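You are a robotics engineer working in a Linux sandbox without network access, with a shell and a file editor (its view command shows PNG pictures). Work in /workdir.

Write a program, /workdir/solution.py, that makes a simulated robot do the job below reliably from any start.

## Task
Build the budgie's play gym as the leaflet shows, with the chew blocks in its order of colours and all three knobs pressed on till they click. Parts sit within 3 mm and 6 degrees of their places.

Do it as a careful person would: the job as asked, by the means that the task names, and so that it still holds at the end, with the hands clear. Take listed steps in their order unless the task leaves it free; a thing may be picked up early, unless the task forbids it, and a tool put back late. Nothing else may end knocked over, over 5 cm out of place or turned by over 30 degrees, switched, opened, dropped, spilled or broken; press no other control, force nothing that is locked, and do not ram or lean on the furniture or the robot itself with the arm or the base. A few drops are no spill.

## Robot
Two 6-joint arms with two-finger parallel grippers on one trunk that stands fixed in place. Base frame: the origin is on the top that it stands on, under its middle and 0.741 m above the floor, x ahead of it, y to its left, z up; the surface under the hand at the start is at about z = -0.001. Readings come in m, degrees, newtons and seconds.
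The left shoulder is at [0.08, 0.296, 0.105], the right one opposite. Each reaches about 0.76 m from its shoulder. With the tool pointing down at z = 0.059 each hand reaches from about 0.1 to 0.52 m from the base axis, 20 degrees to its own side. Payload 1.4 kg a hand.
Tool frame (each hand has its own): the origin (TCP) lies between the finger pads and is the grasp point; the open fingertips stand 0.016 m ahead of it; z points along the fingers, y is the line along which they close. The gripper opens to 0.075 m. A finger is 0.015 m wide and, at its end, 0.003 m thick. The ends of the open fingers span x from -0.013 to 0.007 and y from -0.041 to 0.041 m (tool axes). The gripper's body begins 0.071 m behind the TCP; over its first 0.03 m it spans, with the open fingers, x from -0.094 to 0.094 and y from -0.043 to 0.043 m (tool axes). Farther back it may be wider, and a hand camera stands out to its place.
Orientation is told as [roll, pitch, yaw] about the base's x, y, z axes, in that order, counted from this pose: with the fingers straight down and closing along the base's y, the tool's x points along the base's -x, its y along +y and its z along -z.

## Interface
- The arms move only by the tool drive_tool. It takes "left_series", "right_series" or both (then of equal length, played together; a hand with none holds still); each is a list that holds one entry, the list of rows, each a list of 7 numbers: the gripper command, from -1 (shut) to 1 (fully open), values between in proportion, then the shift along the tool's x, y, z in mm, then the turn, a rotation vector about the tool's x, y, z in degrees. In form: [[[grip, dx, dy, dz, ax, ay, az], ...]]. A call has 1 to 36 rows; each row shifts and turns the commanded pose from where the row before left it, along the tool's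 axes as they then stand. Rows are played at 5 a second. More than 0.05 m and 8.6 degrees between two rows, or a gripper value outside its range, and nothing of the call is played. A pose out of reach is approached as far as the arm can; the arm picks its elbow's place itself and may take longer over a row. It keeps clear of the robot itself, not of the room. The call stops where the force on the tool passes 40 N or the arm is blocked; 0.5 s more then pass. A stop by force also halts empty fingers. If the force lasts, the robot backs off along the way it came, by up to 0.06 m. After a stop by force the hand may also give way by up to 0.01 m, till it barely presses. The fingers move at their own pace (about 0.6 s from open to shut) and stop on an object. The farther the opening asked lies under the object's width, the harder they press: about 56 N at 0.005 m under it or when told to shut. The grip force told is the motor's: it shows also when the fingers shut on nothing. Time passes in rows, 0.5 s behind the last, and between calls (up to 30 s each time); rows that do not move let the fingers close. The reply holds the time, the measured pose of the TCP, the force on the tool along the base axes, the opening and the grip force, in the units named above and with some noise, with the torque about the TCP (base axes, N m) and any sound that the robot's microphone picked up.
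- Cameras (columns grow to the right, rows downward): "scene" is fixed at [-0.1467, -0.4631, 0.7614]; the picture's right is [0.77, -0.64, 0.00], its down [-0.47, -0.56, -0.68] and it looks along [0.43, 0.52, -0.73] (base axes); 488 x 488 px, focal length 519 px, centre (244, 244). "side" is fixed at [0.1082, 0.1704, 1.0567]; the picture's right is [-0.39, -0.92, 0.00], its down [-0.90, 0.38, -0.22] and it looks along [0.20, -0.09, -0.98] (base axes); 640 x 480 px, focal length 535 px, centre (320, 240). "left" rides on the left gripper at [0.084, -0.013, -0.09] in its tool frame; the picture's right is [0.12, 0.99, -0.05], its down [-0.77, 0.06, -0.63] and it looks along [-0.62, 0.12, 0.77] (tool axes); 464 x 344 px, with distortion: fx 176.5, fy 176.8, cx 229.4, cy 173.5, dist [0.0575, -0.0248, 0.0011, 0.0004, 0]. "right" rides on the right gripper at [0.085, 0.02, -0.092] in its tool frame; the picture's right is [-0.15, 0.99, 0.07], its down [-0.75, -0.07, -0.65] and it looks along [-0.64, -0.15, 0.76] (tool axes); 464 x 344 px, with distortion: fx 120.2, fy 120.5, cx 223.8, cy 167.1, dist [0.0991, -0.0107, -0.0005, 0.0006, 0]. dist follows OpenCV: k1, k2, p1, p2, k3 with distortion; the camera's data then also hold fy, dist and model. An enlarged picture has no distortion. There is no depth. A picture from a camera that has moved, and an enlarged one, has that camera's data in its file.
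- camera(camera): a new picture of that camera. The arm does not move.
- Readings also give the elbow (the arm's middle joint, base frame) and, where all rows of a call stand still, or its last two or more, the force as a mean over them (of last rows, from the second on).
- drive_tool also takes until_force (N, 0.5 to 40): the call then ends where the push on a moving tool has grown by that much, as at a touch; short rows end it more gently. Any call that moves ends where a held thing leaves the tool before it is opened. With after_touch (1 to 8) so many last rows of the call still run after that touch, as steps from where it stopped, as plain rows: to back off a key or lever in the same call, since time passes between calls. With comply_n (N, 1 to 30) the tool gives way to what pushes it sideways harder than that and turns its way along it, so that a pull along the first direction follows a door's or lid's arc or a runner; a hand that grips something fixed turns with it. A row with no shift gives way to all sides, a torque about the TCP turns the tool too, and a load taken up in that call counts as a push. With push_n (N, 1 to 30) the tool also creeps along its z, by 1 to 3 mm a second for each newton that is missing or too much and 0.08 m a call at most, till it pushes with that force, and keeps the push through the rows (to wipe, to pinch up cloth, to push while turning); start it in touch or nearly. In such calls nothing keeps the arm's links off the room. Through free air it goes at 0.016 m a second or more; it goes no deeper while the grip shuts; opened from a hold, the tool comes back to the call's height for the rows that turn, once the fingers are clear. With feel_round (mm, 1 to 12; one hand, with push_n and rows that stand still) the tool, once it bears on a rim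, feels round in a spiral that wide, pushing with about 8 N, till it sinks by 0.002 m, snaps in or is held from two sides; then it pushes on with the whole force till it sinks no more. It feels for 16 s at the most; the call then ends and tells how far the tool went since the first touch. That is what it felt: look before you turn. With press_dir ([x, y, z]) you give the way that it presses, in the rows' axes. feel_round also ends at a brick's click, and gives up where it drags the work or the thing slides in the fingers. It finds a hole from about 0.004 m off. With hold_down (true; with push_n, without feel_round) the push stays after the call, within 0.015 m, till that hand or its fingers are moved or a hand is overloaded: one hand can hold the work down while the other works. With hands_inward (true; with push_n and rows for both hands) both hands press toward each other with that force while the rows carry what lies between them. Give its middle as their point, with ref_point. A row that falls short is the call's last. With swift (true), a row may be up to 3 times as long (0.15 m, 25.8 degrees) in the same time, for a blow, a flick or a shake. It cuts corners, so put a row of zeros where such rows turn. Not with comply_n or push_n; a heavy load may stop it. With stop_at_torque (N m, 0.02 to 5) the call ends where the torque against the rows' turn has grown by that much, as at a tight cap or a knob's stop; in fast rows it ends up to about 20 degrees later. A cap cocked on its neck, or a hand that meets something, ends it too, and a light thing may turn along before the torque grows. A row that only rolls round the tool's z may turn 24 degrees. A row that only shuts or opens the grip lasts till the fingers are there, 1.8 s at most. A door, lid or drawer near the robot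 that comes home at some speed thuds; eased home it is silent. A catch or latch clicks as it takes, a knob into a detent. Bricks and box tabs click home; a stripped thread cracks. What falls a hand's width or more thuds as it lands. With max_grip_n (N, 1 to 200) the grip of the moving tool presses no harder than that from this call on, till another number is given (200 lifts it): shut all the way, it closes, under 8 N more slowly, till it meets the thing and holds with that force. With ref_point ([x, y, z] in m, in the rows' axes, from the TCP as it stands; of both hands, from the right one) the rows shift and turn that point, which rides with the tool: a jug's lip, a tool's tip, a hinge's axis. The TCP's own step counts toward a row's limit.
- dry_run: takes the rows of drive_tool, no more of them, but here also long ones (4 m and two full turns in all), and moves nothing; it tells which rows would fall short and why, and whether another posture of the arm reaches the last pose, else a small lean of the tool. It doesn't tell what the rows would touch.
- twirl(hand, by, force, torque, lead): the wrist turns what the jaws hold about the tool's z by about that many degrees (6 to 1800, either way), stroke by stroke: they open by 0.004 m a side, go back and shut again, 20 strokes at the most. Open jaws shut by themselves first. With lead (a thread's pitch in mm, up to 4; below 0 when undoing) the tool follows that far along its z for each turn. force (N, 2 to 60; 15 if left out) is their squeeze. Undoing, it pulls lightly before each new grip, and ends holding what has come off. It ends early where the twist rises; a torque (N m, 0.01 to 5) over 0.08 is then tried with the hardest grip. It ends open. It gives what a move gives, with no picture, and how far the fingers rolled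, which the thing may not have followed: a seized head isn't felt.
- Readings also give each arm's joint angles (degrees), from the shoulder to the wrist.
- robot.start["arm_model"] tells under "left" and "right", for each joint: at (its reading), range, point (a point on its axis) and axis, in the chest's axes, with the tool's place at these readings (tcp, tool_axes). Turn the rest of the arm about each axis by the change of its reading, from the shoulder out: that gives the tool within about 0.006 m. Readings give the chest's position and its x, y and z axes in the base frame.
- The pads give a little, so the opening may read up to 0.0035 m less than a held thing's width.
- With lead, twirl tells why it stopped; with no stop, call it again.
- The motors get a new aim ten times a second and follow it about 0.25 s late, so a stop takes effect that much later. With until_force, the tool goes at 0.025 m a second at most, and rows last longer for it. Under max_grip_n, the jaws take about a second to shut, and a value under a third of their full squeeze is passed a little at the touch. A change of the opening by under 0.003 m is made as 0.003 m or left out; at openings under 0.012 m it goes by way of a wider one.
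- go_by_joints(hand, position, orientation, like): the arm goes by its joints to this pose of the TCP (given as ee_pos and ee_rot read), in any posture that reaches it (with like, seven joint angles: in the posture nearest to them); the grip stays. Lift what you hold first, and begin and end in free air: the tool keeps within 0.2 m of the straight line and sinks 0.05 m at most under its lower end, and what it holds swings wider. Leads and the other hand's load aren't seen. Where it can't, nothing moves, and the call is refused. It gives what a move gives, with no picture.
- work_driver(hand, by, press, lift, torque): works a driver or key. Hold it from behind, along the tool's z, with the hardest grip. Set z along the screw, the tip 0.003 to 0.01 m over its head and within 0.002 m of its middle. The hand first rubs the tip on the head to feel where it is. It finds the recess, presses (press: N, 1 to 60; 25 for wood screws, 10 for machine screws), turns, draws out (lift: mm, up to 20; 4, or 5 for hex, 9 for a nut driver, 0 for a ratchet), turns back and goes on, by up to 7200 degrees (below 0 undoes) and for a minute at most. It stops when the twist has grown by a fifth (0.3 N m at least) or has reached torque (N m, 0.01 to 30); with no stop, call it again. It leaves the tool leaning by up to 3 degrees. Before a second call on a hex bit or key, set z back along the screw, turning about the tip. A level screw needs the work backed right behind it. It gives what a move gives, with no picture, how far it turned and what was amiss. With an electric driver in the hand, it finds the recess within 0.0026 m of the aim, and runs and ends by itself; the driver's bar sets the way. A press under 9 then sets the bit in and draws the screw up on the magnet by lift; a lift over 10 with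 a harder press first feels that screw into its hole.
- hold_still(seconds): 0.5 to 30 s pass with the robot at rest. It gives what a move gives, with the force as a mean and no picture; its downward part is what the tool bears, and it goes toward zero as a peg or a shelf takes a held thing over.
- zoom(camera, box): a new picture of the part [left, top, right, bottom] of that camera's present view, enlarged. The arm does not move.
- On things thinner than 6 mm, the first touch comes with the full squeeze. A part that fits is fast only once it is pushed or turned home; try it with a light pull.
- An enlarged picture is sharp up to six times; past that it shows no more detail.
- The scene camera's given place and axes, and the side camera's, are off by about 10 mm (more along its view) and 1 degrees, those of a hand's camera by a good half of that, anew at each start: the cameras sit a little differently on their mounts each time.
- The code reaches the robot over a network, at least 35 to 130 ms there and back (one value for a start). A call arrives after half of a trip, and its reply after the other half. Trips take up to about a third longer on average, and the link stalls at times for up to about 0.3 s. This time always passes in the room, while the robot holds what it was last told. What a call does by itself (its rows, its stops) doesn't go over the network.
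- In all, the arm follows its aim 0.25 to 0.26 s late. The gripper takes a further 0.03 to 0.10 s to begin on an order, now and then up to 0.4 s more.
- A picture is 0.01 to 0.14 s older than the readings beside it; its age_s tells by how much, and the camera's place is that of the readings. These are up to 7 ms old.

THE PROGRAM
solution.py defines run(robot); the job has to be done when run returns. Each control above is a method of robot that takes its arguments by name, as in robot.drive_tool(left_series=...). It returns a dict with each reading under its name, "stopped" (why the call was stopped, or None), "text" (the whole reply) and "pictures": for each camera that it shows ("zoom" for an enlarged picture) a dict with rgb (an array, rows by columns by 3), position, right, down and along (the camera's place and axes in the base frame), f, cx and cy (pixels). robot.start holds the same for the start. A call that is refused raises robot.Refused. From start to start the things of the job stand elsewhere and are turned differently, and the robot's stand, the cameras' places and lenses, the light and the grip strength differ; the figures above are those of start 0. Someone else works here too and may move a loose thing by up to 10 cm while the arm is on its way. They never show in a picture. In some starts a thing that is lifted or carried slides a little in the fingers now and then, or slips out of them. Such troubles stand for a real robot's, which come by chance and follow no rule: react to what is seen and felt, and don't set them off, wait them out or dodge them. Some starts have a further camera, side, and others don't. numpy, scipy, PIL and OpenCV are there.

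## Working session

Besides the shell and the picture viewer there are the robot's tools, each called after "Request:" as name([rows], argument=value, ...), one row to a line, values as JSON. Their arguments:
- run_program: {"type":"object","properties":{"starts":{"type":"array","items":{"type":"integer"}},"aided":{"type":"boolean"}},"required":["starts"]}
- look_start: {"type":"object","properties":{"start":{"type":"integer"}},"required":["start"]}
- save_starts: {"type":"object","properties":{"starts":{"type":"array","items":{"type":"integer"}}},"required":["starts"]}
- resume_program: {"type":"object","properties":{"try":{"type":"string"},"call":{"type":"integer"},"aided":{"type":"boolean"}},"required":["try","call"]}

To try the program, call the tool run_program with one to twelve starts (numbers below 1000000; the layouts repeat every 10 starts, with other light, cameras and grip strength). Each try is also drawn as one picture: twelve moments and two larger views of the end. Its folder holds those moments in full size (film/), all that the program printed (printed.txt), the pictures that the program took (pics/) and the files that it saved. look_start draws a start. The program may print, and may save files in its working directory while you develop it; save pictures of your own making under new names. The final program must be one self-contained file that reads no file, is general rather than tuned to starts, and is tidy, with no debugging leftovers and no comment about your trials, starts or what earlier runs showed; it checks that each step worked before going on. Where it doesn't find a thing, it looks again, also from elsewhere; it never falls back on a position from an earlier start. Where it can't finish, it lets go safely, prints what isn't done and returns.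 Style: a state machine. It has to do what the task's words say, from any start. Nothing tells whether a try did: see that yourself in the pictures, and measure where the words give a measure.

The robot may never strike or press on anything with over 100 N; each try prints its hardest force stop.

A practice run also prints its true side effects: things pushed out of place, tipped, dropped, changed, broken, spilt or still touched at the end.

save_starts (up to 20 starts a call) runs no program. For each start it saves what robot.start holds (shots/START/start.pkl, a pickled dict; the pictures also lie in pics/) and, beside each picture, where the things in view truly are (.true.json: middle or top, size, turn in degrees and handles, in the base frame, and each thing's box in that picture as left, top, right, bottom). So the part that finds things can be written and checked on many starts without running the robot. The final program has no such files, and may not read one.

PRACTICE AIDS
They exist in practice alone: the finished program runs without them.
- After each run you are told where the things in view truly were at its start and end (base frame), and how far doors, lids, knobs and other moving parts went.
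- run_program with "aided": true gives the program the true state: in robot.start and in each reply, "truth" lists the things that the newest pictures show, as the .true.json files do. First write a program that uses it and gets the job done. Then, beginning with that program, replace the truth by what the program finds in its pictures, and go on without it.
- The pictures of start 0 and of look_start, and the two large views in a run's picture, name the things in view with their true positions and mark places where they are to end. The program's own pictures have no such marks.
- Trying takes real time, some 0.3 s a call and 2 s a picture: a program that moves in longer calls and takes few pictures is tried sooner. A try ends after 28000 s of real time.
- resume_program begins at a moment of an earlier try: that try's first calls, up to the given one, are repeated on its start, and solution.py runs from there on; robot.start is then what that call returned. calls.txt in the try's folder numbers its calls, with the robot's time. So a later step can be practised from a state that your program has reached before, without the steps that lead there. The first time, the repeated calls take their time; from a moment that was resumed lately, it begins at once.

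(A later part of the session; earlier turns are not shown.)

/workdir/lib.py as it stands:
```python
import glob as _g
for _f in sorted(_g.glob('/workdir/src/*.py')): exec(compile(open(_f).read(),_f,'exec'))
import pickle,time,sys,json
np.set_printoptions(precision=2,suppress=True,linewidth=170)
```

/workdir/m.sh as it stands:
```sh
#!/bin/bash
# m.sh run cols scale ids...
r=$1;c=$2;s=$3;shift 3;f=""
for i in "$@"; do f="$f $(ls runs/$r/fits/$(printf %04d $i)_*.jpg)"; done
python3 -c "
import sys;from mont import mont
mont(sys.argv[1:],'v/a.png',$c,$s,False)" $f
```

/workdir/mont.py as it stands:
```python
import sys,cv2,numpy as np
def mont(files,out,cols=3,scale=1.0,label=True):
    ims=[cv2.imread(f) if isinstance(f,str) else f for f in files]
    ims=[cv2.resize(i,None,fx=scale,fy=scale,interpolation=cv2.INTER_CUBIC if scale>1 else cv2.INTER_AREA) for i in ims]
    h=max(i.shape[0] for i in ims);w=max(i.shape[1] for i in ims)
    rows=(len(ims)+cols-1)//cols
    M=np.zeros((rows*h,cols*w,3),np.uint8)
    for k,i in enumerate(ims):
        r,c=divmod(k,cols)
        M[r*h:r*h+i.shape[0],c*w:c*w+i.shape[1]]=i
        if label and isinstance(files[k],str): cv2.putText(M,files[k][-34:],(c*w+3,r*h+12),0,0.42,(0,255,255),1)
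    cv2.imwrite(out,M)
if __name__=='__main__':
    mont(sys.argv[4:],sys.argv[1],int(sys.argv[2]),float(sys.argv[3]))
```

View /workdir/v/a.png

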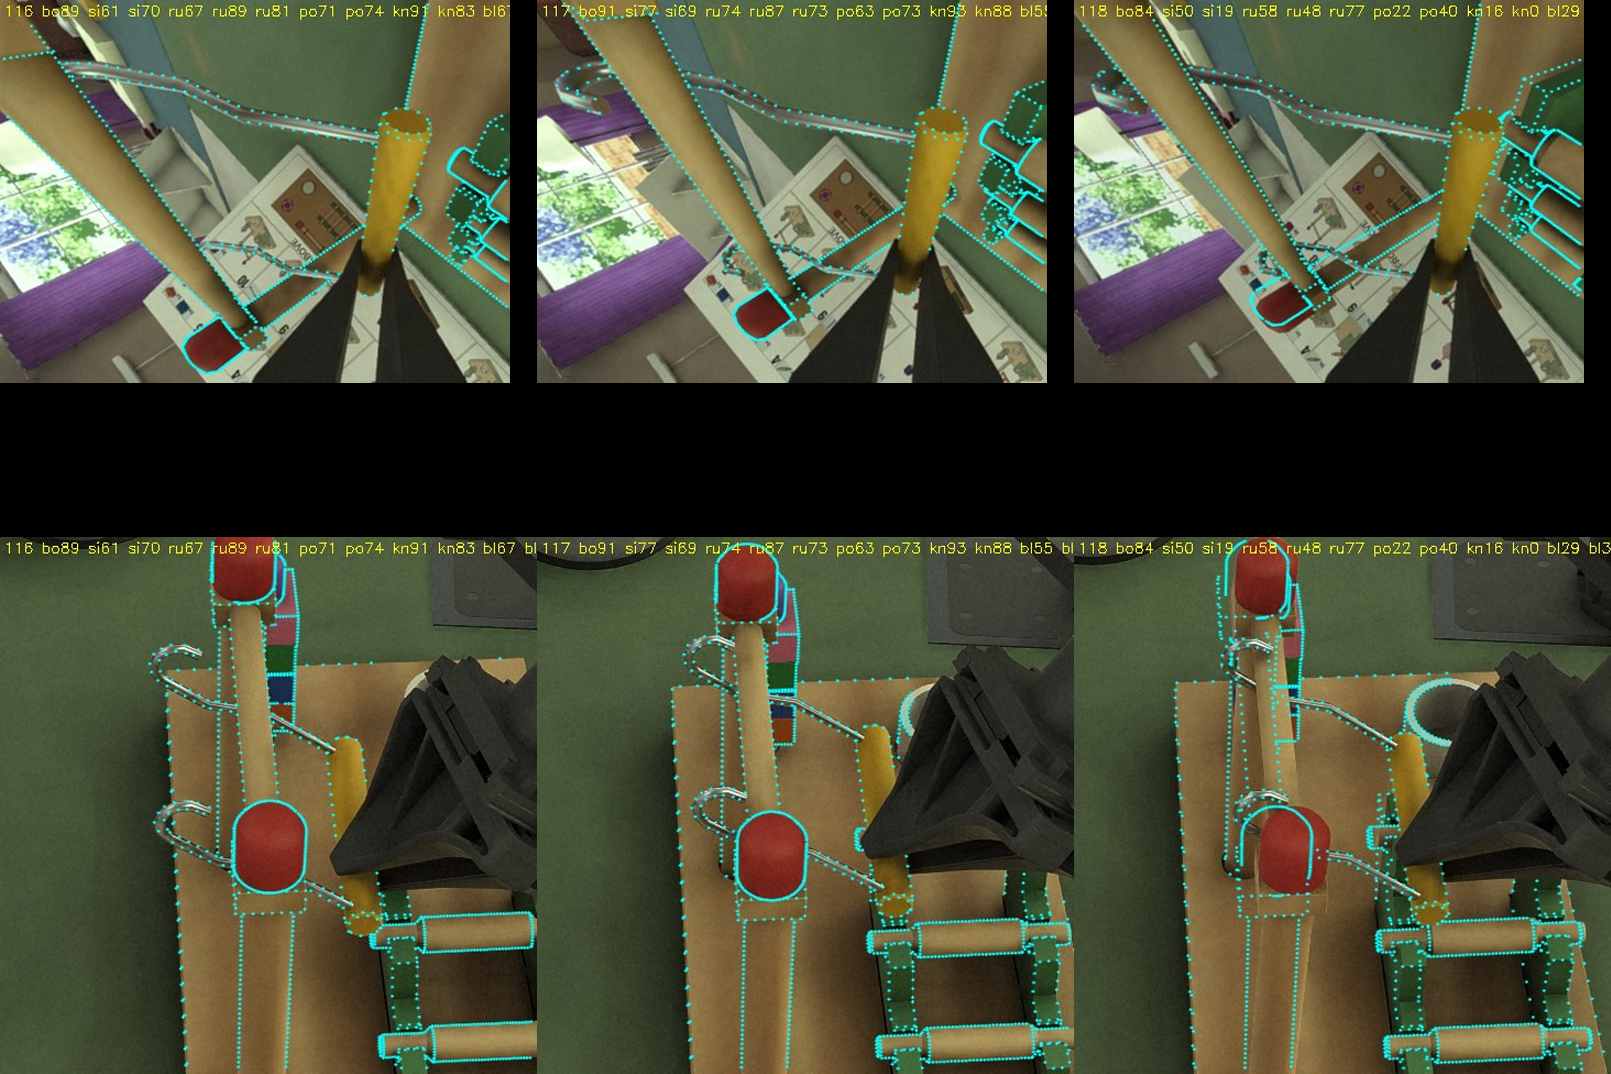

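```bash
cd /workdir && python3 -c "
from mont import mont
d='runs/027_start140/fits/'
mont([d+x for x in ('0119_0.jpg','0119_1.jpg','0119_2.jpg')],'v/a.png',3,1.1,False)"; sed -n 1,400p src/g_space.py
```

```text
# ---------------------------------------------------------------- what stands where, and the ways between

UNSEEN = [Body("unseen", Shape([box_piece((x, 1000), (-1000, 1000), (-50, z))]), UPRIGHT)
          for x, z in ((-100, 70), (290, 115), (370, 215), (500, 290))]
FIXTURES = [Body("pole", POLE, UPRIGHT, margin=3 * MM)] + [Body("foot", ARM_FOOT, pose(ARM_BASE[hand])) for hand in HANDS]
JOINT_REACH = np.array([0.35, 0.35, 0.3, 0.22, 0.18, 0.1])


def posture(hand, bearing, radius, height, lean):
    """Joint angles for a tool that leans outward; the bearing counts away from the other arm."""
    base = pose(ARM_BASE[hand] * [1, 1, 0], np.sign(ARM_BASE[hand][1]) * bearing * DEG * Z)
    return joints_for(hand, base @ pose((radius, 0, height), (180 - lean) * DEG * Y))


def clearance(centres, obstacles, radii=0.0):
    """The gap between each ball or point and the nearest obstacle, up to 4 cm."""
    flat, radii = centres.reshape(-1, 3).T.copy(), np.broadcast_to(radii, centres.shape[:-1]).ravel()
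    gaps, low, high = np.full(len(radii), 0.04), (flat - radii).min(1), (flat + radii).max(1)
    for body in obstacles:
        shape, middle = body.shape, body.middle
        if norm(np.clip(middle, low, high) - middle) < shape.radius + 0.05:
            local = body.T[:3, :3].T @ (flat - middle[:, None])
            near = np.flatnonzero((np.abs(local) - (shape.high - shape.middle + body.margin)[:, None]).max(0) - radii < gaps)
            if len(near):
                gaps[near] = np.minimum(gaps[near], shape.distance(local[:, near].T + shape.middle) - body.margin - radii[near])
    return gaps.reshape(centres.shape[:-1])


class World:
    def __init__(self, rig, arms):
        self.rig, self.arms = rig, arms
        self.things = [Thing(name, colour) for name, colour in THINGS]
        self.board, self.rack, self.leaflet, self.ball, *self.parts = self.things
        self.rescale()

    def rescale(self):
        """Gives the things the kit's size as now known."""
        kinds, self.scale = kit(self.rig.scale), self.rig.scale
        for thing in self.things:
            if thing is not self.leaflet or thing.T is None:
                thing.kind, thing.shape = kinds[thing.name], kinds[thing.name].shape

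    def on(self, base, *place):
        """The pose at a place on the board or rack, given in the kit's nominal millimetres."""
        return base.T @ pose(np.multiply(place, self.scale * MM))

    def named(self, name):
        return [part for part in self.parts if part.name == name]

    def riders(self, base):
        return [part for part in self.parts if part.base is base]

    def put(self, thing, T):
        """Gives a thing a new pose, or None if it is lost, and takes along all that it carries."""
        thing.T = T
        for part in self.parts:
            if part.seat and part.seat.parent is thing:
                self.put(part, None if T is None else T @ part.seat.mean)

    def standing(self, but=()):
        """The things that are found and not in a hand."""
        away = [*but, *(arm.held for arm in self.arms.values())]
        return [thing for thing in self.things if thing.T is not None and thing not in away]

    def other(self, arm):
        return next(other for other in self.arms.values() if other is not arm)

    def obstacles(self, but=()):
        return self.standing(but) + FIXTURES + (UNSEEN if self.rack.T is None or self.leaflet.T is None else [])

    def gaps(self, arm, q, width, obstacles, laden=False):
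        """For each set of joint angles, the hand's distance from the nearest obstacle and its height over the table."""
        centres, radii, apart = arm.balls(q, width, laden)
        from_foot = norm(centres - ARM_BASE[arm.hand] - 0.02 * Z) - 0.08
        gaps = np.minimum(np.minimum(apart, from_foot) - radii, clearance(centres, obstacles, radii))
        return gaps.min(1), (centres[..., 2] - radii).min(1) - self.rig.table

    def travel(self, arm, goal):
        """Takes an arm to the goal's joint angles, the more slowly the nearer it passes to things."""
        if norm((arm.q - goal) * JOINT_REACH) > 0.012:
            route = Route(self, arm, goal)
            path = route.plan()
            arm.follow(arm.paced(path, np.clip(0.04 + 6 * route.gaps(path[1:]).min(0), 0.05, 0.2)))

    def park(self, arm):
        self.travel(arm, posture(arm.hand, 30, 0.18, 0.3, 42))

    def go(self, arm, goal):
        self.park(self.other(arm))
        self.travel(arm, goal)


class Route:
    """A way for an arm that keeps clear of everything, the more so away from its ends."""

    def __init__(self, world, arm, goal):
        self.world, self.arm, self.obstacles = world, arm, world.obstacles() + world.other(arm).bodies()
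        self.ends, self.care = np.array([arm.q, goal]), 1.0
        self.end_gaps, self.least_room = self.gaps(self.ends), min(1.5 * DEG, *arm.room(self.ends) - 0.2 * DEG)

    def gaps(self, q):
        return np.array(self.world.gaps(self.arm, q, self.arm.width, self.obstacles, True))

    def stretch(self, start, end):
        """As much of the straight way between two sets of joint angles as is clear, and whether that is all of it."""
        q = np.linspace(start, end, 3 + int(norm((end - start) * JOINT_REACH) / 0.006))
        away = norm((q[:, None] - self.ends) * JOINT_REACH)
        needed = (self.end_gaps[:, None] - 1.5 * MM + self.care * (0.25 * self.care * away + 2 * away ** 2)).min(2)
        clear = (self.gaps(q) >= np.minimum(needed, self.care ** 0.4 * np.array([[0.025], [0.08]]))).all(0)
        clear = np.logical_and.accumulate((clear & (self.arm.room(q) > self.least_room))[1:])
        return q[:1 + clear.sum()], clear[-1]

    def explore(self):
        """Grows branches from both ends, mostly upward, till two of them meet."""
        trees = [[end[None]] for end in self.ends]
        for step in range(400):
            side, width = step % 2, CHANCE.uniform(0.15, 1.2) ** 2
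            centre = trees[side][CHANCE.integers(len(trees[side]))][-1]
            aim = centre + width * (CHANCE.normal(size=6) * 14 - [0, 14, 3, 0, 0, 0]) * DEG
            for tree in (trees[side], trees[1 - side]):
                branch = tree[norm((np.array([branch[-1] for branch in tree]) - aim) * JOINT_REACH).argmin()]
                shoot, whole = self.stretch(branch[-1], aim)
                if not whole and len(shoot) < 4:
                    break
                tree.append(np.vstack([branch, shoot[1:None if whole else -2]]))
                aim = tree[-1][-1]
            else:
                if whole:
                    return np.vstack([trees[0][-1], trees[1][-1][::-1]])
        return None

    def plan(self):
        """A fine path of joint angles from one end to the other."""
        for self.care in (1.0, 0.45, 0.12):
            path, whole = self.stretch(*self.ends)
            if whole:
                return path
            if (path := self.explore()) is not None:
                for _ in range(60):
                    first, last = np.sort(CHANCE.integers(-2, len(path) + 2, 2)).clip(0, len(path) - 1)
                    short_cut, whole = self.stretch(path[first], path[last])
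                    path = np.vstack([path[:first], short_cut, path[last + 1:]]) if whole and last > first + 3 else path
                return path
        raise Setback("there is no clear way for the arm")
```

View /workdir/v/a.png

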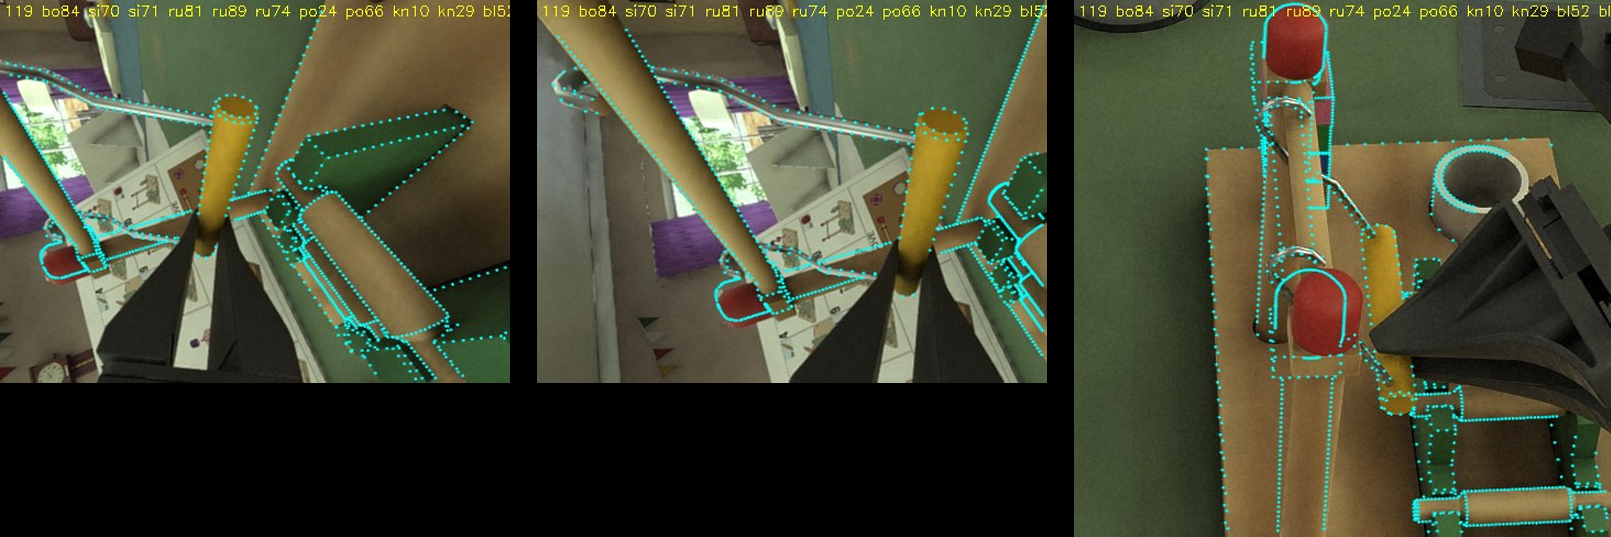

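```bash
cd /workdir && cat src/c_vision.py
```

```text
# ---------------------------------------------------------------- seeing: models fitted to the edges in pictures

COLOURS = {  # hue from, to; saturation from, to
    "wood": (20, 48, 0.30, 0.72), "rack": (5, 38, 0.28, 0.75), "orange": (12, 34, 0.64, 1), "yellow": (36, 62, 0.58, 1),
    "green": (95, 155, 0.38, 1), "blue": (200, 236, 0.36, 1), "purple": (248, 305, 0.28, 1), "pink": (315, 365, 0.28, 0.60),
    "red": (342, 374, 0.62, 1), "lime": (56, 88, 0.6, 1), "white": (-180, 540, 0, 0.33)}
TONES = (np.arange(256, dtype=np.float32) / 255) ** 1.7
SLANTS = 8
CHANCE = np.random.default_rng(0)


class Frame:
    """Something with a pose in the base frame that a fit may correct."""

    def __init__(self, T):
        self.T = T


class Body(Frame):
    def __init__(self, name, shape, T=None, colour=None, margin=0.0):
        super().__init__(T)
        self.name, self.shape, self.colour, self.margin = name, shape, colour, margin

    @property
    def middle(self):
        return apply(self.T, self.shape.middle)

    @property
    def box(self):
        return apply(self.T, self.shape.box)


def hidden_by(bodies, eye, points, extra=0.0):
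    """Which of the points the bodies, grown by so much extra, hide from the eye."""
    hidden = np.zeros(len(points), bool)
    rays = points - eye
    for body in bodies:
        nearest = np.clip(rays @ (body.middle - eye) / (rays * rays).sum(1), 0, 1)
        near = ~hidden & (norm(eye + nearest[:, None] * rays - body.middle) < body.shape.radius + body.margin + extra)
        if near.any():
            local = inverse(body.T)
            hidden[near] = body.shape.hides(apply(local, eye), apply(local, points[near]), body.margin + extra)
    return hidden


class View:
    """A picture without distortion, taken by a camera that sits at `mount` on `frame`."""

    def __init__(self, picture, frame, mount=np.eye(4), blockers=()):
        self.rgb, self.f = picture["rgb"], picture["f"]
        self.centre = np.array([picture["cx"], picture["cy"]]) - 0.5
        self.size = np.array(self.rgb.shape[1::-1])
        self.frame, self.mount, self.blockers = frame, mount, list(blockers)
        self.tone = cv2.GaussianBlur(TONES[self.rgb], (0, 0), 0.7)
        self.hsv = cv2.cvtColor(cv2.GaussianBlur(self.rgb / np.float32(255), (0, 0), 0.9), cv2.COLOR_RGB2HSV)
        self.masks, self.gaps = {}, {}

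    @property
    def T(self):
        return self.frame.T @ self.mount

    def pixels(self, seen):
        """Pixels of points given in the camera's frame."""
        return seen[..., :2] / np.maximum(seen[..., 2:], 1e-4) * self.f + self.centre

    def project(self, points):
        return self.pixels(apply(inverse(self.T), points))

    def inside(self, pixels, border=3):
        return ((pixels >= border) & (pixels <= self.size - 1 - border)).all(-1)

    def rays(self, pixels):
        flat = (np.asarray(pixels, float) - self.centre) / self.f
        return np.concatenate([flat, np.ones_like(flat[..., :1])], -1) @ self.T[:3, :3].T

    def on_level(self, pixels, z):
        """Where the rays through the pixels come down to a height."""
        rays, eye = self.rays(pixels), self.T[:3, 3]
        return eye + rays * (z - eye[2]) / np.minimum(rays[..., 2:], -1e-3)

    def mask(self, colour):
        if colour not in self.masks:
            first, last, pale, deep = COLOURS[colour]
            hue, saturation, value = cv2.split(self.hsv)
            mask = ((hue - first) % 360 <= last - first) & (saturation >= pale) & (saturation <= deep) & (value > 0.07)
            if colour == "white":
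                grey = value * (1 - saturation)
                mask &= (grey > min(1.3 * np.median(grey), 0.6)) & ((saturation < 0.15) | (np.abs(hue - 124) > 46))
            self.masks[colour] = mask.astype(np.uint8)
        return self.masks[colour]

    def edge_gaps(self, colour):
        """For each slant of an edge, every pixel's distance to the next such edge that borders on the colour."""
        if colour not in self.gaps:
            contrast = 0.5 * np.log(self.tone + 0.04)
            gx, gy = cv2.Sobel(contrast, -1, 1, 0), cv2.Sobel(contrast, -1, 0, 1)
            edges = cv2.Canny((gx * 125).astype(np.int16), (gy * 125).astype(np.int16), 18, 40, L2gradient=True) > 0
            if colour:
                edges &= cv2.dilate(self.mask(colour), np.ones((5, 5), np.uint8)) > 0
            slant = np.arctan2(2 * (gx * gy).sum(2), (gx * gx - gy * gy).sum(2)) / (2 * np.pi) * SLANTS
            self.gaps[colour] = np.stack([np.minimum(cv2.distanceTransform(
                (~(edges & (np.abs((slant - k + SLANTS / 2) % SLANTS - SLANTS / 2) < 0.95))).astype(np.uint8),
                cv2.DIST_L2, 3), 250).astype(np.uint8) for k in range(SLANTS)])
        return self.gaps[colour]


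def sample(image, pixels):
    return cv2.remap(image, pixels.astype(np.float32), None, cv2.INTER_LINEAR, borderMode=cv2.BORDER_REPLICATE)


@dataclass
class Outline:
    """Points on the edges that a body shows in a view."""
    points: np.ndarray
    pixels: np.ndarray
    normals: np.ndarray
    depth: np.ndarray
    rim: np.ndarray
    shown: float  # the share of the whole outline that nothing else hides


def outline(view, body, others=(), count=250):
    shape, to_camera = body.shape, inverse(view.T) @ body.T
    facing = np.einsum("ekj,ej->ek", shape.faces, inverse(to_camera)[:3, 3] - shape.start) > 0
    rim = facing[:, 0] != facing[:, 1]
    edges = np.flatnonzero(rim | (facing[:, 0] & shape.crease))
    start = view.pixels(apply(to_camera, shape.start[edges]))
    run = view.pixels(apply(to_camera, shape.start[edges] + shape.run[edges])) - start
    ends = np.r_[0, np.cumsum(norm(run) * (view.inside(start, -20) & view.inside(start + run, -20)))]
    marks = np.arange(1, ends[-1], max(ends[-1] / count, 2))
    k = np.searchsorted(ends, marks) - 1
    points = shape.start[edges[k]] + ((marks - ends[k]) / np.diff(ends)[k])[:, None] * shape.run[edges[k]]
    seen = apply(to_camera, points)
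    pixels, normals = view.pixels(seen), unit(run[k, ::-1] * [1, -1])
    outward = view.pixels(apply(to_camera, points + 0.1 * MM * shape.faces[edges[k]].sum(1))) - pixels
    normals *= np.where((outward * normals).sum(1) < 0, -1, 1)[:, None]
    eye, others = view.T[:3, 3], [other for other in (*view.blockers, *others) if other is not body]
    whole = ~hidden_by([body], eye, apply(body.T, points), -1.1 * MM - body.margin)
    keep = whole & view.inside(pixels)
    keep[keep] = ~hidden_by(others, eye, apply(body.T, points[keep]))
    shown = keep.sum() / max(whole.sum(), 1) * view.inside(start, -20).mean()
    return Outline(points[keep], pixels[keep], normals[keep], seen[keep, 2], rim[edges[k]][keep], shown)


def edge_offsets(view, line, colour, reach):
    """For each outline point: the offset along its normal to the likeliest edge, and how clear that edge is."""
    half = int(np.ceil(reach.max())) + 3
    steps = np.arange(-half, half + 0.1, 0.5)
    track = line.pixels[:, None] + steps[:, None] * line.normals[:, None]
    aside = 1.2 * (line.normals[:, ::-1] * [1, -1])[:, None]
    left, middle, right = (sample(view.tone, track + k * aside) for k in (-1, 0, 1))
    across = norm((left + middle + right)[:, 3:] - (left + middle + right)[:, :-3]) / 4.5
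    along = norm((right - left)[:, 1:-2] + (right - left)[:, 2:-1]) / 4.8
    steps = steps[2:-3] + 0.25
    before, peak, after = across[:, :-2], across[:, 1:-1], across[:, 2:]
    level = 2 * (middle[:, 2:-3].mean(2) + 0.04)
    strength = np.maximum((peak - 1.5 * along[:, 1:-1]) / level - 0.012, 0) * (peak >= before) * (peak > after)
    clarity = strength / (strength + 0.04)
    if colour:
        tinted = cv2.dilate(sample(view.mask(colour), track - 2 * line.normals[:, None]), np.ones((1, 5), np.uint8))
        either = cv2.dilate(tinted, np.ones((1, 9), np.uint8), anchor=(0, 0))
        clarity = clarity * (0.3 + 0.7 * np.where(line.rim[:, None], tinted, either)[:, 2:-3])
    best = np.arange(len(peak)), (clarity * np.maximum(1 - (steps / (reach[:, None] + 1)) ** 2, 0) ** 2).argmax(1)
    fine = (before - after)[best] / np.minimum((before - 2 * peak + after)[best], -1e-6) / 4
    return steps[best[1]] + np.clip(fine, -0.25, 0.25), clarity[best] * (best[1] > 0)


@dataclass
class Link:
    """What is known of a frame beforehand: its pose on its parent (the base, if none) and how sure that is."""
    frame: Frame
    leeway: np.ndarray
    parent: Frame = None
    mean: np.ndarray = None

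    def __post_init__(self):
        if self.mean is None:
            self.mean = self.relative()

    def relative(self):
        return inverse(self.parent.T) @ self.frame.T if self.parent else self.frame.T


class Fit:
    """Moves the linked frames till the bodies' outlines lie on the edges in the views."""

    def __init__(self, pairs, links, others=(), stages=(2.0, 1.0, 0.5, 0.2, 0.0)):
        self.pairs, self.links, self.others = pairs, links, others
        self.slots = {link.frame: slice(6 * i, 6 * i + 6) for i, link in enumerate(links)}
        prior = self.priors()[0]
        doubt = np.linalg.inv(prior.T @ prior)
        for stage in stages:
            self.matches = [match for pair in pairs if (match := self.match(*pair, doubt * stage ** 2))]
            for _ in range(3):
                self.step()

    def priors(self):
        J, errors = np.zeros((6 * len(self.links),) * 2), []
        for link in self.links:
            rows, weight = self.slots[link.frame], inverse(link.leeway)
            J[rows, rows] = weight
            if link.parent in self.slots:
                J[rows, self.slots[link.parent]] = -weight @ adjoint(inverse(link.relative()))
            errors.append(weight @ twist(inverse(link.relative()) @ link.mean))
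        return J, np.concatenate(errors)

    def slopes(self, view, body, line):
        """The outline's pixels, and how they move along their normals as each frame moves."""
        to_camera = inverse(view.T) @ body.T
        seen = apply(to_camera, line.points)
        pull = np.c_[line.normals, -(line.normals * seen[:, :2]).sum(1) / seen[:, 2]] * view.f / seen[:, 2:]
        pull = pull @ to_camera[:3, :3]
        own = np.c_[pull, np.cross(line.points, pull)]
        J = np.zeros((len(seen), 6 * len(self.links)))
        if body in self.slots:
            J[:, self.slots[body]] += own
        if view.frame in self.slots:
            J[:, self.slots[view.frame]] -= own @ adjoint(inverse(body.T) @ view.frame.T)
        return view.pixels(seen), J

    def match(self, view, body, doubt):
        line = outline(view, body, self.others)
        if len(line.points) < 8:
            return None
        J = self.slopes(view, body, line)[1]
        noise = np.hypot(0.85 if body.name == "leaflet" else 0.35, 0.15 * MM * view.f / line.depth)
        reach = np.clip(np.sqrt(np.einsum("ij,jk,ik->i", J, doubt, J)) + 3 * noise, 1.5, 22)
        offsets, clarity = edge_offsets(view, line, body.colour, reach)
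        return view, body, line, line.pixels + offsets[:, None] * line.normals, clarity, noise, reach

    def step(self):
        J, errors = self.priors()
        H, g = J.T @ J, J.T @ errors
        self.support = {}
        for view, body, line, found, clarity, noise, reach in self.matches:
            pixels, J = self.slopes(view, body, line)
            errors = ((found - pixels) * line.normals).sum(1)
            weights = clarity / (1 + (errors / (0.5 * reach)) ** 2) ** 2 / noise ** 2 * 0.15
            H, g = H + J.T @ (weights[:, None] * J), g + J.T @ (weights * errors)
            self.support[view, body] = (np.abs(errors) < 0.5 + 2 * noise) & (clarity > 0.2)
        self.covariance = np.linalg.inv(H)
        change = self.covariance @ g
        for frame, rows in self.slots.items():
            frame.T = frame.T @ pose(change[rows][:3], change[rows][3:])

    def hits(self, body):
        """For each point of a body's outline that the views show, whether it lies on an edge."""
        return np.concatenate([[], *(hit for (_, seen), hit in self.support.items() if seen is body)])

    def share(self, body):
        return self.hits(body).sum() / (len(self.hits(body)) + 10)

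    def lacks(self, body):
        """Whether the body should show in the views and does not."""
        return len(self.hits(body)) > 60 and self.hits(body).mean() < 0.38

    def doubt(self, frame, point):
        """The standard deviation of a point of a frame along its worst direction."""
        J, rows = adjoint(pose(-point))[:3], self.slots[frame]
        return np.sqrt(np.linalg.eigvalsh(J @ self.covariance[rows, rows] @ J.T)[-1])


def search(pairs, frame, starts, room, others=(), count=500, depth=np.zeros(3)):
    """Tries many poses of a frame around the starts and leaves it at the best. They spread by the leeway `room`
    and along the base frame's vector `depth`. Unless it is the camera's frame, the bodies move along with it."""

    def move_to(T):
        frame.T = T
        for body, seat in seats.items():
            body.T = T @ seat

    def lines_at(T):
        move_to(T)
        lines = [(view, body, outline(view, body, others, 70)) for view, body in pairs]
        return [entry for entry in lines if len(entry[2].points) >= 8]

    def misfit(poses, lines, blur):
        total, points = np.full(len(poses), 6.0), 10
        for view, body, line in lines:
            to_camera = inverse(view.T) @ poses @ seats[body] if seats else inverse(poses @ view.mount) @ body.T
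            pixels = view.pixels(apply(to_camera, line.points))
            if (view, body) not in scatter:
                scatter[view, body] = np.median(norm(pixels - pixels[0]))
            tolerance = np.clip(blur * scatter[view, body], 2.5, 30)
            slant = np.rint(np.arctan2(line.normals[:, 1], line.normals[:, 0]) / np.pi * SLANTS).astype(int) % SLANTS
            at = np.clip(np.rint(pixels), 0, view.size - 1).astype(int)
            gaps = np.minimum(view.edge_gaps(body.colour)[slant, at[..., 1], at[..., 0]] / tolerance, 1)
            total, points = total + np.where(view.inside(pixels, 0), gaps, 0.8).sum(1), points + len(slant)
        return total / points

    seats = {body: inverse(frame.T) @ body.T for view, body in pairs if view.frame is not frame}
    scatter, free = {}, np.r_[room.any(0), depth.any()]
    tips = [(1.0, T, T, np.zeros(7)) for T in starts]
    for width, keep in ((1.0, 8), (0.35, 5), (0.15, 3), (0.06, 2), (0.025, 1)):
        tried = []
        for _, _, origin, away in tips:
            number = count * max(1, 6 // len(tips)) if width == 1 else 200
            aways = away + np.vstack([np.zeros(7), CHANCE.normal(size=(number, 7)) * free * width])
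            poses = origin @ nudges(aways[:, :6] @ room.T)
            poses[:, :3, 3] += aways[:, 6:] * depth
            costs = misfit(poses, lines_at(poses[0]), 0.35 * width) + 0.004 * (aways ** 2).sum(1)
            tried += [(costs[i], poses[i], origin, aways[i]) for i in np.argsort(costs)[:max(1, keep // len(tips))]]
        tips = sorted(tried, key=lambda tip: tip[0])[:keep]
    move_to(tips[0][1])


def camera_pose(picture):
    T = pose(picture["position"])
    T[:3, :3] = Rotation.from_matrix(np.c_[picture["right"], picture["down"], picture["along"]]).as_matrix()
    return T
```

```bash
cd /workdir && cat src/h_eyes.py
```

```text
# ---------------------------------------------------------------- finding things

CUBE = corners((-1, 1), (-1, 1), (-1, 1))
FOUND = 0.62  # the share of its outline that a thing must show
STEEP = 0.48  # the sine of the flattest line of sight along which a part is looked for
FOUND_BY_NAME = {"board": 0.76, "rack": 0.4, "leaflet": 0.7}
# Where each of the two steps with blocks shows its lower and its upper block on the page: in its list and in its picture.
PRINTED_BLOCKS = ((((191, 260), (185.5, 225.5)), ((163.5, 260), (185.5, 238))),
                  (((-132.5, 172), (-138, 140.5)), ((-160, 172), (-138, 152.5))))


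def within_reach(points):
    return (points[..., 0] > -0.06) & (np.hypot(points[..., 0] - 0.06, np.abs(points[..., 1]) - 0.3) < 0.7)


class Eyes:
    def __init__(self, robot, world):
        self.robot, self.world, self.rig, self.arms = robot, world, world.rig, world.arms
        self.lenses = robot.start["pictures"]
        self.fixed = [camera for camera in FIXED_CAMERAS if camera in self.lenses]
        self.frames = {camera: Frame(None) for camera in self.lenses}
        self.rack_known, self.page_size = False, 1.0

    def fixed_pose(self, camera):
        return self.rig.true_pose(camera, camera_pose(self.lenses[camera]))

    def raw_pixels(self, camera, seen):
        """Where points, given in a camera's frame, lie in its plain picture, from 0 to 1."""
        lens = self.lenses[camera]
        flat = seen[..., :2] / np.maximum(seen[..., 2:], norm(seen[..., :2])[..., None] / 2.2)
        k1, k2 = lens.get("dist", (0, 0))[:2]
        square = (flat ** 2).sum(-1, keepdims=True)
        return (flat * np.maximum(1 + k1 * square + k2 * square ** 2, 0.85) * lens["f"] + [lens["cx"], lens["cy"]]) / lens["rgb"].shape[1::-1]

    def snap(self, camera, points=None, pad=0.0):
        """A new picture, enlarged to the points with so much room around them."""
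        frame, arm, size = self.frames[camera], self.arms.get(camera), self.lenses[camera]["rgb"].shape[1::-1]
        frame.T, mount = (arm.T, arm.mount) if arm else (self.fixed_pose(camera), UPRIGHT)
        middle, half = np.full(2, 0.5), 0.5
        if points is not None:
            around = (np.reshape(points, (-1, 1, 3)) + pad * unit(CUBE)).reshape(-1, 3)
            pixels = np.clip(self.raw_pixels(camera, apply(inverse(frame.T @ mount), around)), 0, 1)
            half = max(np.ptp(pixels, axis=0).max() / 2, 1 / 12)
            middle = np.clip((pixels.min(0) + pixels.max(0)) / 2, half, 1 - half)
        box = np.rint(np.r_[(middle - half) * size, (middle + half) * size]).astype(int)
        picture = self.robot.zoom(camera=camera, box=box.tolist())["pictures"]["zoom"]
        if arm:
            arm.reading = joints_for(camera, camera_pose(picture) @ inverse(arm.told_mount))
            frame.T = arm.T
        blockers = [body for other in self.arms.values() for body in (other.gripper(other.T) if other is arm else other.bodies())]
        return View(picture, frame, mount, blockers + FIXTURES)

    def sighting_poses(self, arm, points, normal=Z, count=1500):
        """Free postures of an arm, and how well its camera would see each point of a surface from each."""
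        low, high = np.array([[-100, -45, 55, 30, -35, -80], [100, 45, 150, 84, 35, 80]]) * DEG
        q = CHANCE.uniform(low, high, (8 * count, 6))
        T = tool_pose(arm.hand, q)
        q = q[(T[:, 2, 2] < -0.7) & (T[:, 2, 3] > 0.09) & (T[:, 2, 3] < 0.32) & (T[:, 0, 3] > 0.03) & (np.abs(T[:, 1, 3]) < 0.5)][:count]
        cameras = tool_pose(arm.hand, q) @ arm.mount
        seen = apply(inverse(cameras), points)
        shown = (np.abs(self.raw_pixels(arm.hand, seen) - 0.5) < 0.44).all(-1) & (seen[..., 1] < 0.02 * seen[..., 2])
        sight = shown * np.minimum(0.36 / norm(seen), 1) ** 2 * np.clip(unit(cameras[:, None, :3, 3] - points) @ normal / 0.65, 0, 1) ** 2
        useful = np.argsort(-sight.sum(1))[:count // 2]
        gaps, heights = self.world.gaps(arm, q[useful], arm.width, self.world.obstacles(), True)
        free = useful[(gaps > 0.035) & (heights > 0.08)]
        return q[free], sight[free]

    def face(self, points, weights=None, normal=Z):
        """Takes a hand's camera to where it sees most of the points, and returns that camera."""
        weights, offers = np.ones(len(points)) if weights is None else weights, []
        for arm in [arm for arm in self.arms.values() if not arm.held]:
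            postures, sight = self.sighting_poses(arm, points, normal)
            ease = 1 / (1 + 0.3 * norm((postures - arm.q) * JOINT_REACH))
            for i in np.argsort(-sight @ weights * ease)[:60:5]:
                eye = (tool_pose(arm.hand, postures[i]) @ arm.mount)[:3, 3]
                hidden = hidden_by(self.world.standing() + FIXTURES, eye, points + 0.01 * unit(eye - points))
                offers.append((sight[i] * ~hidden @ weights * ease[i], arm, postures[i]))
        _, arm, q = max(offers, key=lambda offer: offer[0])
        self.world.go(arm, q)
        return arm.hand

    def spots(self, view, thing, on_board):
        """Places where the picture shows a patch of the thing's colour and size that nothing known accounts for."""
        mask, eye, board = view.mask(thing.colour or "wood").copy(), view.T[:3, 3], self.world.board
        rows, columns = mask.nonzero()
        height = apply(thing.kind.rests[0], thing.kind.anchor)[2]
        ground = view.on_level(np.c_[columns, rows], self.rig.table + min(height, 0.02))
        known = self.world.standing([thing] if thing.colour in ("wood", "rack", None) else [thing, board])
        taken = ~within_reach(ground) | (ground[:, 0] < (0.3 if thing is self.world.leaflet else -1))
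        taken[~taken] = hidden_by(known + view.blockers, eye, ground[~taken], extra=5 * MM)
        mask[rows[taken], columns[taken]] = 0
        _, _, stats, middles = cv2.connectedComponentsWithStats(cv2.morphologyEx(mask, cv2.MORPH_CLOSE, np.ones((3, 3), np.uint8)))
        areas, places = stats[1:, cv2.CC_STAT_AREA], view.on_level(middles[1:], self.rig.table + height)
        sizes = np.log(areas * (apply(inverse(view.T), places)[:, 2] / view.f) ** 2 * (unit(places - eye) @ view.T[:3, 2]) / thing.kind.patch)
        likely = (sizes > -1.9) & (sizes < 1.3) & (areas > 8) & (unit(eye - places)[:, 2] > STEEP * (thing in self.world.parts))
        for i in [i for i in np.argsort(np.abs(sizes)) if likely[i]][:6]:
            raised = view.on_level(middles[1 + i], self.rig.table + board.shape.high[2] + height) - height * Z
            if on_board and board.shape.distance(apply(inverse(board.T), raised)) < 4 * MM:
                yield raised
            yield places[i] - height * Z

    def identify(self, camera, thing, spot, rests):
        """Fits the thing in every turn near a spot. It stays in the best, if that is good enough."""
        view = self.snap(camera, spot, norm(thing.kind.mark.points - thing.kind.anchor).max() + 0.03)
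        ray, unsure = unit(spot - view.T[:3, 3]), 1 if self.rig.sightings else 8
        yaws = [-0.5, -0.25, 0, 0.25, 0.5] if thing is self.world.leaflet else np.arange(12) * 30 * DEG
        others, best = self.world.standing(), (-1, None)
        mark = Body("mark", thing.kind.mark, UPRIGHT, thing.colour or "wood")
        for rest in rests:
            level = inverse(rest) @ pose(apply(rest, thing.kind.anchor))
            sway = (unsure ** 0.5 / 2,) * 2
            wide, close = leeway(np.r_[1, 1, 0] * (2 + 130 * mark.shape.radius), (*sway, 11), level), leeway(3, (*sway, 3), level)
            turned = [pose(spot, yaw * Z) @ rest for yaw in yaws]
            for starts in (turned[:6], turned[-6:], None):
                if starts is None:
                    middle = apply(best[1], thing.shape.middle)
                    starts = [pose(middle, np.pi * Z) @ shifted(best[1], -middle)]
                search([(view, mark)], mark, starts, wide / (1 if len(starts) > 1 else 3), others, depth=3 * unsure * MM * ray)
                close[:3, 2] = 4 * unsure * MM * ray @ mark.T[:3, :3]
                share = Fit([(view, mark)], [Link(mark, close)], others).share(mark) * min(outline(view, mark, others).shown / 0.65, 1)
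                best = max(best, (share, mark.T), key=lambda entry: entry[0])
                if best[0] > 0.85:
                    break
        thing.T = best[1] if best[0] > FOUND_BY_NAME.get(thing.name, FOUND) else None
        if thing.T is not None and any(other.name == thing.name and other.colour == thing.colour
                                       and norm(other.middle - thing.middle) < 0.016 for other in others):
            thing.T = None
        if thing.T is not None and thing is self.world.rack:
            self.take_in_rack(self.snap(camera, [thing.middle, thing.middle + 0.1 * Z], 0.14))
        elif thing.T is not None and thing is self.world.leaflet:
            self.take_in_leaflet(self.snap(camera, thing.box))
        self.world.put(thing, thing.T)
        return thing.T is not None

    def take_in_leaflet(self, view):
        """Finds the sheet's size, and makes sure that it stands where one of its pictures was found."""
        leaflet, others, eye, best = self.world.leaflet, self.world.standing(), view.T[:3, 3], (0.6, None, 1.0)
        found, room = levelled(leaflet.T, self.rig.table), leeway((2, 2, 1), (0.3, 0.3, 3), pose(leaflet.kind.anchor))
        ray = apply(leaflet.T, leaflet.kind.anchor) - eye
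        for size in np.arange(0.9, 1.11, 0.02) if -unit(ray) @ (found @ PAGE)[:3, 2] > 0.35 else ():
            leaflet.shape, anchor = Shape(leaflet_pieces(), size), apply(found, size * leaflet.kind.anchor)
            on_ray = eye + ray * (anchor[2] - eye[2]) / ray[2]
            search([(view, leaflet)], leaflet, [shifted(found, on_ray - anchor)], room, others, 200)
            share = Fit([(view, leaflet)], [Link(leaflet, 2 * room)], others, (0.2, 0.1, 0)).share(leaflet)
            best = max(best, (share, leaflet.T, size), key=lambda entry: entry[0])
        _, leaflet.T, self.page_size = best
        leaflet.shape = Shape(leaflet_pieces(), self.page_size)

    def read_step(self, places):
        """How well each pair of colours, lower by upper, matches the four blocks printed in one step of the leaflet."""
        leaflet, (u, v) = self.world.leaflet, np.rint(np.mean(places, (0, 1))) - 45
        page = apply(leaflet.T, apply(PAGE, corners(u + np.arange(91), v + np.arange(91), [0])) * self.page_size * MM).reshape(91, 91, 3)
        view = self.snap(self.face(page[15::30, 15::30].reshape(-1, 3), normal=(leaflet.T @ PAGE)[:3, 2]), page[::90, ::90])
        masks = np.array([cv2.blur(sample(view.mask(colour), view.project(page)).astype(float), (9, 9)) for colour in BLOCK_COLOURS])
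        lower, upper = (np.prod([masks[:, i - 20:i + 21, j - 20:j + 21] + 0.05 for i, j in np.rint(np.subtract(pair, (u, v))).astype(int)], 0)
                        for pair in places)
        return (lower[:, None] * upper).max((2, 3)) ** 0.25

    def read_order(self):
        """The blocks' colours from the bottom up."""
        orders, scores = np.array(list(itertools.permutations(range(4)))), 0
        for _ in range(5):
            first, second = (self.read_step(places) for places in PRINTED_BLOCKS)
            scores += first[orders[:, 0], orders[:, 1]] + second[orders[:, 2], orders[:, 3]]
            log('READ',np.sort(first.ravel())[-2:],np.sort(second.ravel())[-2:],np.sort(scores)[-2:])
            if np.diff(np.sort(scores))[-1] > 0.18:
                return [BLOCK_COLOURS[i] for i in orders[scores.argmax()]]
        raise Setback("the leaflet's order of colours could not be read")

    def scan(self, camera, wanted, thorough=False):
        """Looks for the wanted things in one camera's present view, and returns that view."""
        view, absent = self.snap(camera), set()
        for thing in wanted:
            if thing.T is None and (thing.name, thing.colour) not in absent:
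                spots = self.spots(view, thing, thorough and thing in self.world.parts)
                if not any(self.identify(camera, thing, spot, thing.kind.rests[:None if thorough else 1]) for spot in spots):
                    absent.add((thing.name, thing.colour))
        return view

    def find(self, wanted, near=None, thorough=False, looks=12):
        """Looks with the fixed cameras, then with the hands' from ever new places, till all wanted things are found."""
        grid = corners(np.arange(0, 0.75, 0.05), np.arange(-0.8, 0.7, 0.05), [self.rig.table + 0.02])
        grid = grid[within_reach(grid)]
        hope = np.exp(-norm(grid - (0.3 * X if near is None else near)) / (0.5 if near is None else 0.1))
        fixed = [camera for camera in self.fixed if camera in self.rig.sightings or not self.rig.sightings]
        for look in range(-len(fixed), looks):
            if all(thing.T is not None for thing in wanted):
                break
            view = self.scan(fixed[look] if look < 0 else self.face(grid, hope), [*wanted, self.world.ball], thorough or look > 5)
            seen = view.inside(view.project(grid), 15) & ~hidden_by(view.blockers + self.world.standing(), view.T[:3, 3], grid, extra=0.015)
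            hope[seen] *= np.interp(unit(view.T[:3, 3] - grid[seen])[:, 2], (STEEP - 0.05, STEEP + 0.15), (0.9, 0.1))
        return all(thing.T is not None for thing in wanted)

    def take_in_rack(self, view):
        """Finds which way round the rack stands and, the first time, which post is in which of its holes."""
        world, rack = self.world, self.world.rack
        loads = [{part: part.seat.mean for part in world.riders(rack)}]
        if not self.rack_known:
            sides, tall, short = world.named("ladder side"), world.named("swing post"), world.named("chew post")
            seats = [pose(np.multiply(place, world.scale * MM)) for place in RACK_SLOTS + RACK_HOLES]
            loads = [dict(zip(sides + tall[:hole] + short + tall[hole:], seats)) for hole in range(3)]
        best = (FOUND, None, {})
        for rack.T, load in itertools.product(rack.T @ turns(Z, 4), loads):
            for part, seat in load.items():
                part.T = rack.T @ seat
            links = [Link(rack, leeway(4, (0.5, 0.5, 2)))] + [Link(part, leeway((0.8, 0.8, 0.3), 0.4), rack) for part in load]
            fit = Fit([(view, body) for body in (rack, *load)], links, world.standing(), (1.5, 0.5, 0))
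            shares = [fit.share(body) for body in (rack, *load)]
            best = max(best, (0.7 * np.mean(shares) + 0.3 * min(shares), rack.T, load), key=lambda entry: entry[0])
        for part in loads[0]:
            part.T = None
        for part, seat in best[2].items():
            part.base, part.seat, self.rack_known = rack, Link(part, leeway((1.5, 1.5, 0.5), 1), rack, seat), True
        world.put(rack, best[1])

    def calibrate_mount(self, arm):
        """Finds where the camera sits on the hand from how it sees the fingers."""
        camera, pairs = Frame(arm.told_mount), []
        for opening in (0.016, 0.04, WIDE_OPEN):
            arm.grip(opening)
            reach = arm.width / 2 + 0.025
            view = self.snap(arm.hand, apply(arm.T, corners((-0.03, 0.015), (-reach, reach), (-0.035, 0.03))))
            view.frame, view.mount, view.blockers = camera, UPRIGHT, arm.gripper(UPRIGHT)
            pairs += [(view, finger) for finger in view.blockers[:2]]
        search(pairs, camera, [camera.T], leeway(6, 0))
        fit = Fit(pairs, [Link(camera, leeway(30, 0.5), mean=arm.told_mount)], stages=(0.06, 0.03, 0.015, 0.005, 0))
        good = np.mean([fit.share(finger) for _, finger in pairs]) > FOUND
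        arm.mount = camera.T if good else arm.mount
        return good

    def sight_board(self, camera):
        """Measures the board from where a camera now is, for the calibration."""
        board, arm = self.world.board, self.arms.get(camera)
        expected, view = board.T, self.snap(camera, board.box, 0.02 if camera in self.rig.sightings else 0.06)
        swings = [UPRIGHT, *(pose(turn=T[:3, 0] * 5 * DEG) for T in turns(Z, 6) if arm and camera not in self.rig.sightings)]
        starts = view.T @ np.array(swings) @ inverse(view.mount)
        search([(view, board)], view.frame, starts, leeway((8, 8, 14), (1.7, 1.7, 3) if arm else 1.2, view.mount), self.world.standing(), 1000)
        if arm:
            view.blockers += arm.gripper(view.frame.T)
        fit = Fit([(view, board)], [Link(board, leeway(30, 10))], self.world.standing(), (0.2, 0.1, 0.05, 0.02, 0))
        good = fit.share(board) > FOUND_BY_NAME["board"] and fit.doubt(board, board.shape.middle) < 2 * MM
        if good:
            told = arm.reading if arm else camera_pose(self.lenses[camera])
            self.rig.add(camera, told, view.frame.T, board.T, fit.covariance, self.world.scale, view.mount[:3, 3])
        board.T = expected
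        for thing in self.world.standing() if good else ():
            thing.T = self.rig.board @ inverse(expected) @ thing.T

    def calibrate_arm(self, arm, count):
        """Sights the board from postures that differ as much as they can."""
        board = self.world.board
        postures, sight = self.sighting_poses(arm, (board.box[1::2] + board.middle) / 2, count=3000)
        postures = postures[np.argsort(-sight.sum(1))[:max(len(postures) // 3, 20)]]
        visited = [told for told, *_ in self.rig.sightings.get(arm.hand, [])] + [arm.q]
        chosen = []
        for _ in range(count):
            chosen.append(postures[norm(postures[:, None] - np.array(visited + chosen)).min(1).argmax()])
        while chosen:
            self.world.go(arm, chosen.pop(norm((np.array(chosen) - arm.q) * JOINT_REACH).argmin()))
            self.sight_board(arm.hand)
```

```bash
cd /workdir && ./m.sh 027_start140 3 1.0 39 40 44 63 64 65; sed -n 726,745p runs/027_start140/calls.txt | cut -c1-250; ls runs/027_start140 | head -30; cat ckpt.py off.py
```

```text
726 833.8 s zoom
727 837.8 s drive_tool
728 839.0 s drive_tool
729 841.3 s drive_tool
730 842.6 s drive_tool
731 845.7 s drive_tool
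732 848.8 s drive_tool
733 849.0 s zoom
734 851.1 s drive_tool
735 851.2 s zoom
736 852.8 s drive_tool
737 854.4 s drive_tool
738 856.1 s drive_tool
739 857.1 s drive_tool
740 858.9 s drive_tool
741 859.1 s zoom
742 862.2 s drive_tool
743 863.5 s drive_tool
744 864.7 s drive_tool
745 867.5 s drive_tool
calls.txt
ck559.pkl
ck614.pkl
ck674.pkl
ck726.pkl
ck731.pkl
ck749.pkl
ck802.pkl
ck849.pkl
ck883.pkl
ck901.pkl
film
film.png
fits
log.txt
pics
printed.txt
solution.py

def state(job):
    w=job.world;ix=w.things.index
    return dict(known=job.rig.known,sightings=job.rig.sightings,scale=w.scale,lenses=job.eyes.lenses,
        things=[(t.name,t.colour,t.T,None if t.base is None else ix(t.base),*([(t.seat.leeway,ix(t.seat.parent),t.seat.mean)] if t.seat else [])) for t in w.things],
        arms={h:{k:v for k,v in a.__dict__.items() if k not in('robot','rig','held','reply')} for h,a in job.arms.items()},
        job=dict(order=[p.colour for p in job.places if p.colour],placed=[ix(p.part) if p.part else None for p in job.places]))
def restore(job,st):
    job.rig.known=st['known'];job.rig.sightings=st['sightings'];job.world.rescale();w=job.world
    for t,(n,c,T,b,*more) in zip(w.things,st['things']):
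        t.T=T;t.base=None if b is None else w.things[b]
    for t,(n,c,T,b,*more) in zip(w.things,st['things']):
        if t.base: t.seat=Link(t,more[0][0],w.things[more[0][1]],more[0][2]) if more else Link(t,leeway((1.5,1.5,.5),1),t.base)
    for h,a in job.arms.items(): a.__dict__.update(st['arms'][h])
    job.eyes.lenses=st['lenses'];job.eyes.fixed=[c for c in FIXED_CAMERAS if c in st['lenses']];job.eyes.frames={c:Frame(None) for c in st['lenses']}
    job.eyes.rack_known=True
    job.places=leaflet_places(st['job']['order']);job.order=st['job']['order']
    for p,i in zip(job.places,st['job'].get('placed',())): p.part=None if i is None else w.things[i]
    return job
import os
os.environ["OMP_NUM_THREADS"]=os.environ["OPENBLAS_NUM_THREADS"]="1"
exec(open('/workdir/lib.py').read())
from mont import mont
import glob,os,pickle,json,sys,time
class Fake:
    def __init__(s,st):
        s.start=dict(pickle.load(open('/workdir/shots/0/start.pkl','rb')));s.start['pictures']=st['lenses']
exec(open('/workdir/ckpt.py').read())
def log(*a): print(*a)
def TRUE(p): return ''
def load(d,f='out'):
    st=pickle.load(open(f'/workdir/runs/{d}/{f}.pkl','rb'))[0]
    return restore(Job(Fake(st)),st)
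def pic(f):
    p=json.load(open(f.replace('.png','.json')));p['rgb']=cv2.imread(f)[:,:,::-1].copy();return p
def overlay(view,bodies,others=()):
    im=view.rgb[:,:,::-1].copy()
    for b in bodies:
        if b.T is None: continue
        for p in outline(view,b,others,count=160).pixels: cv2.circle(im,tuple(np.rint(p*8).astype(int)),6,(255,255,0),-1,cv2.LINE_AA,3)
    return im
```

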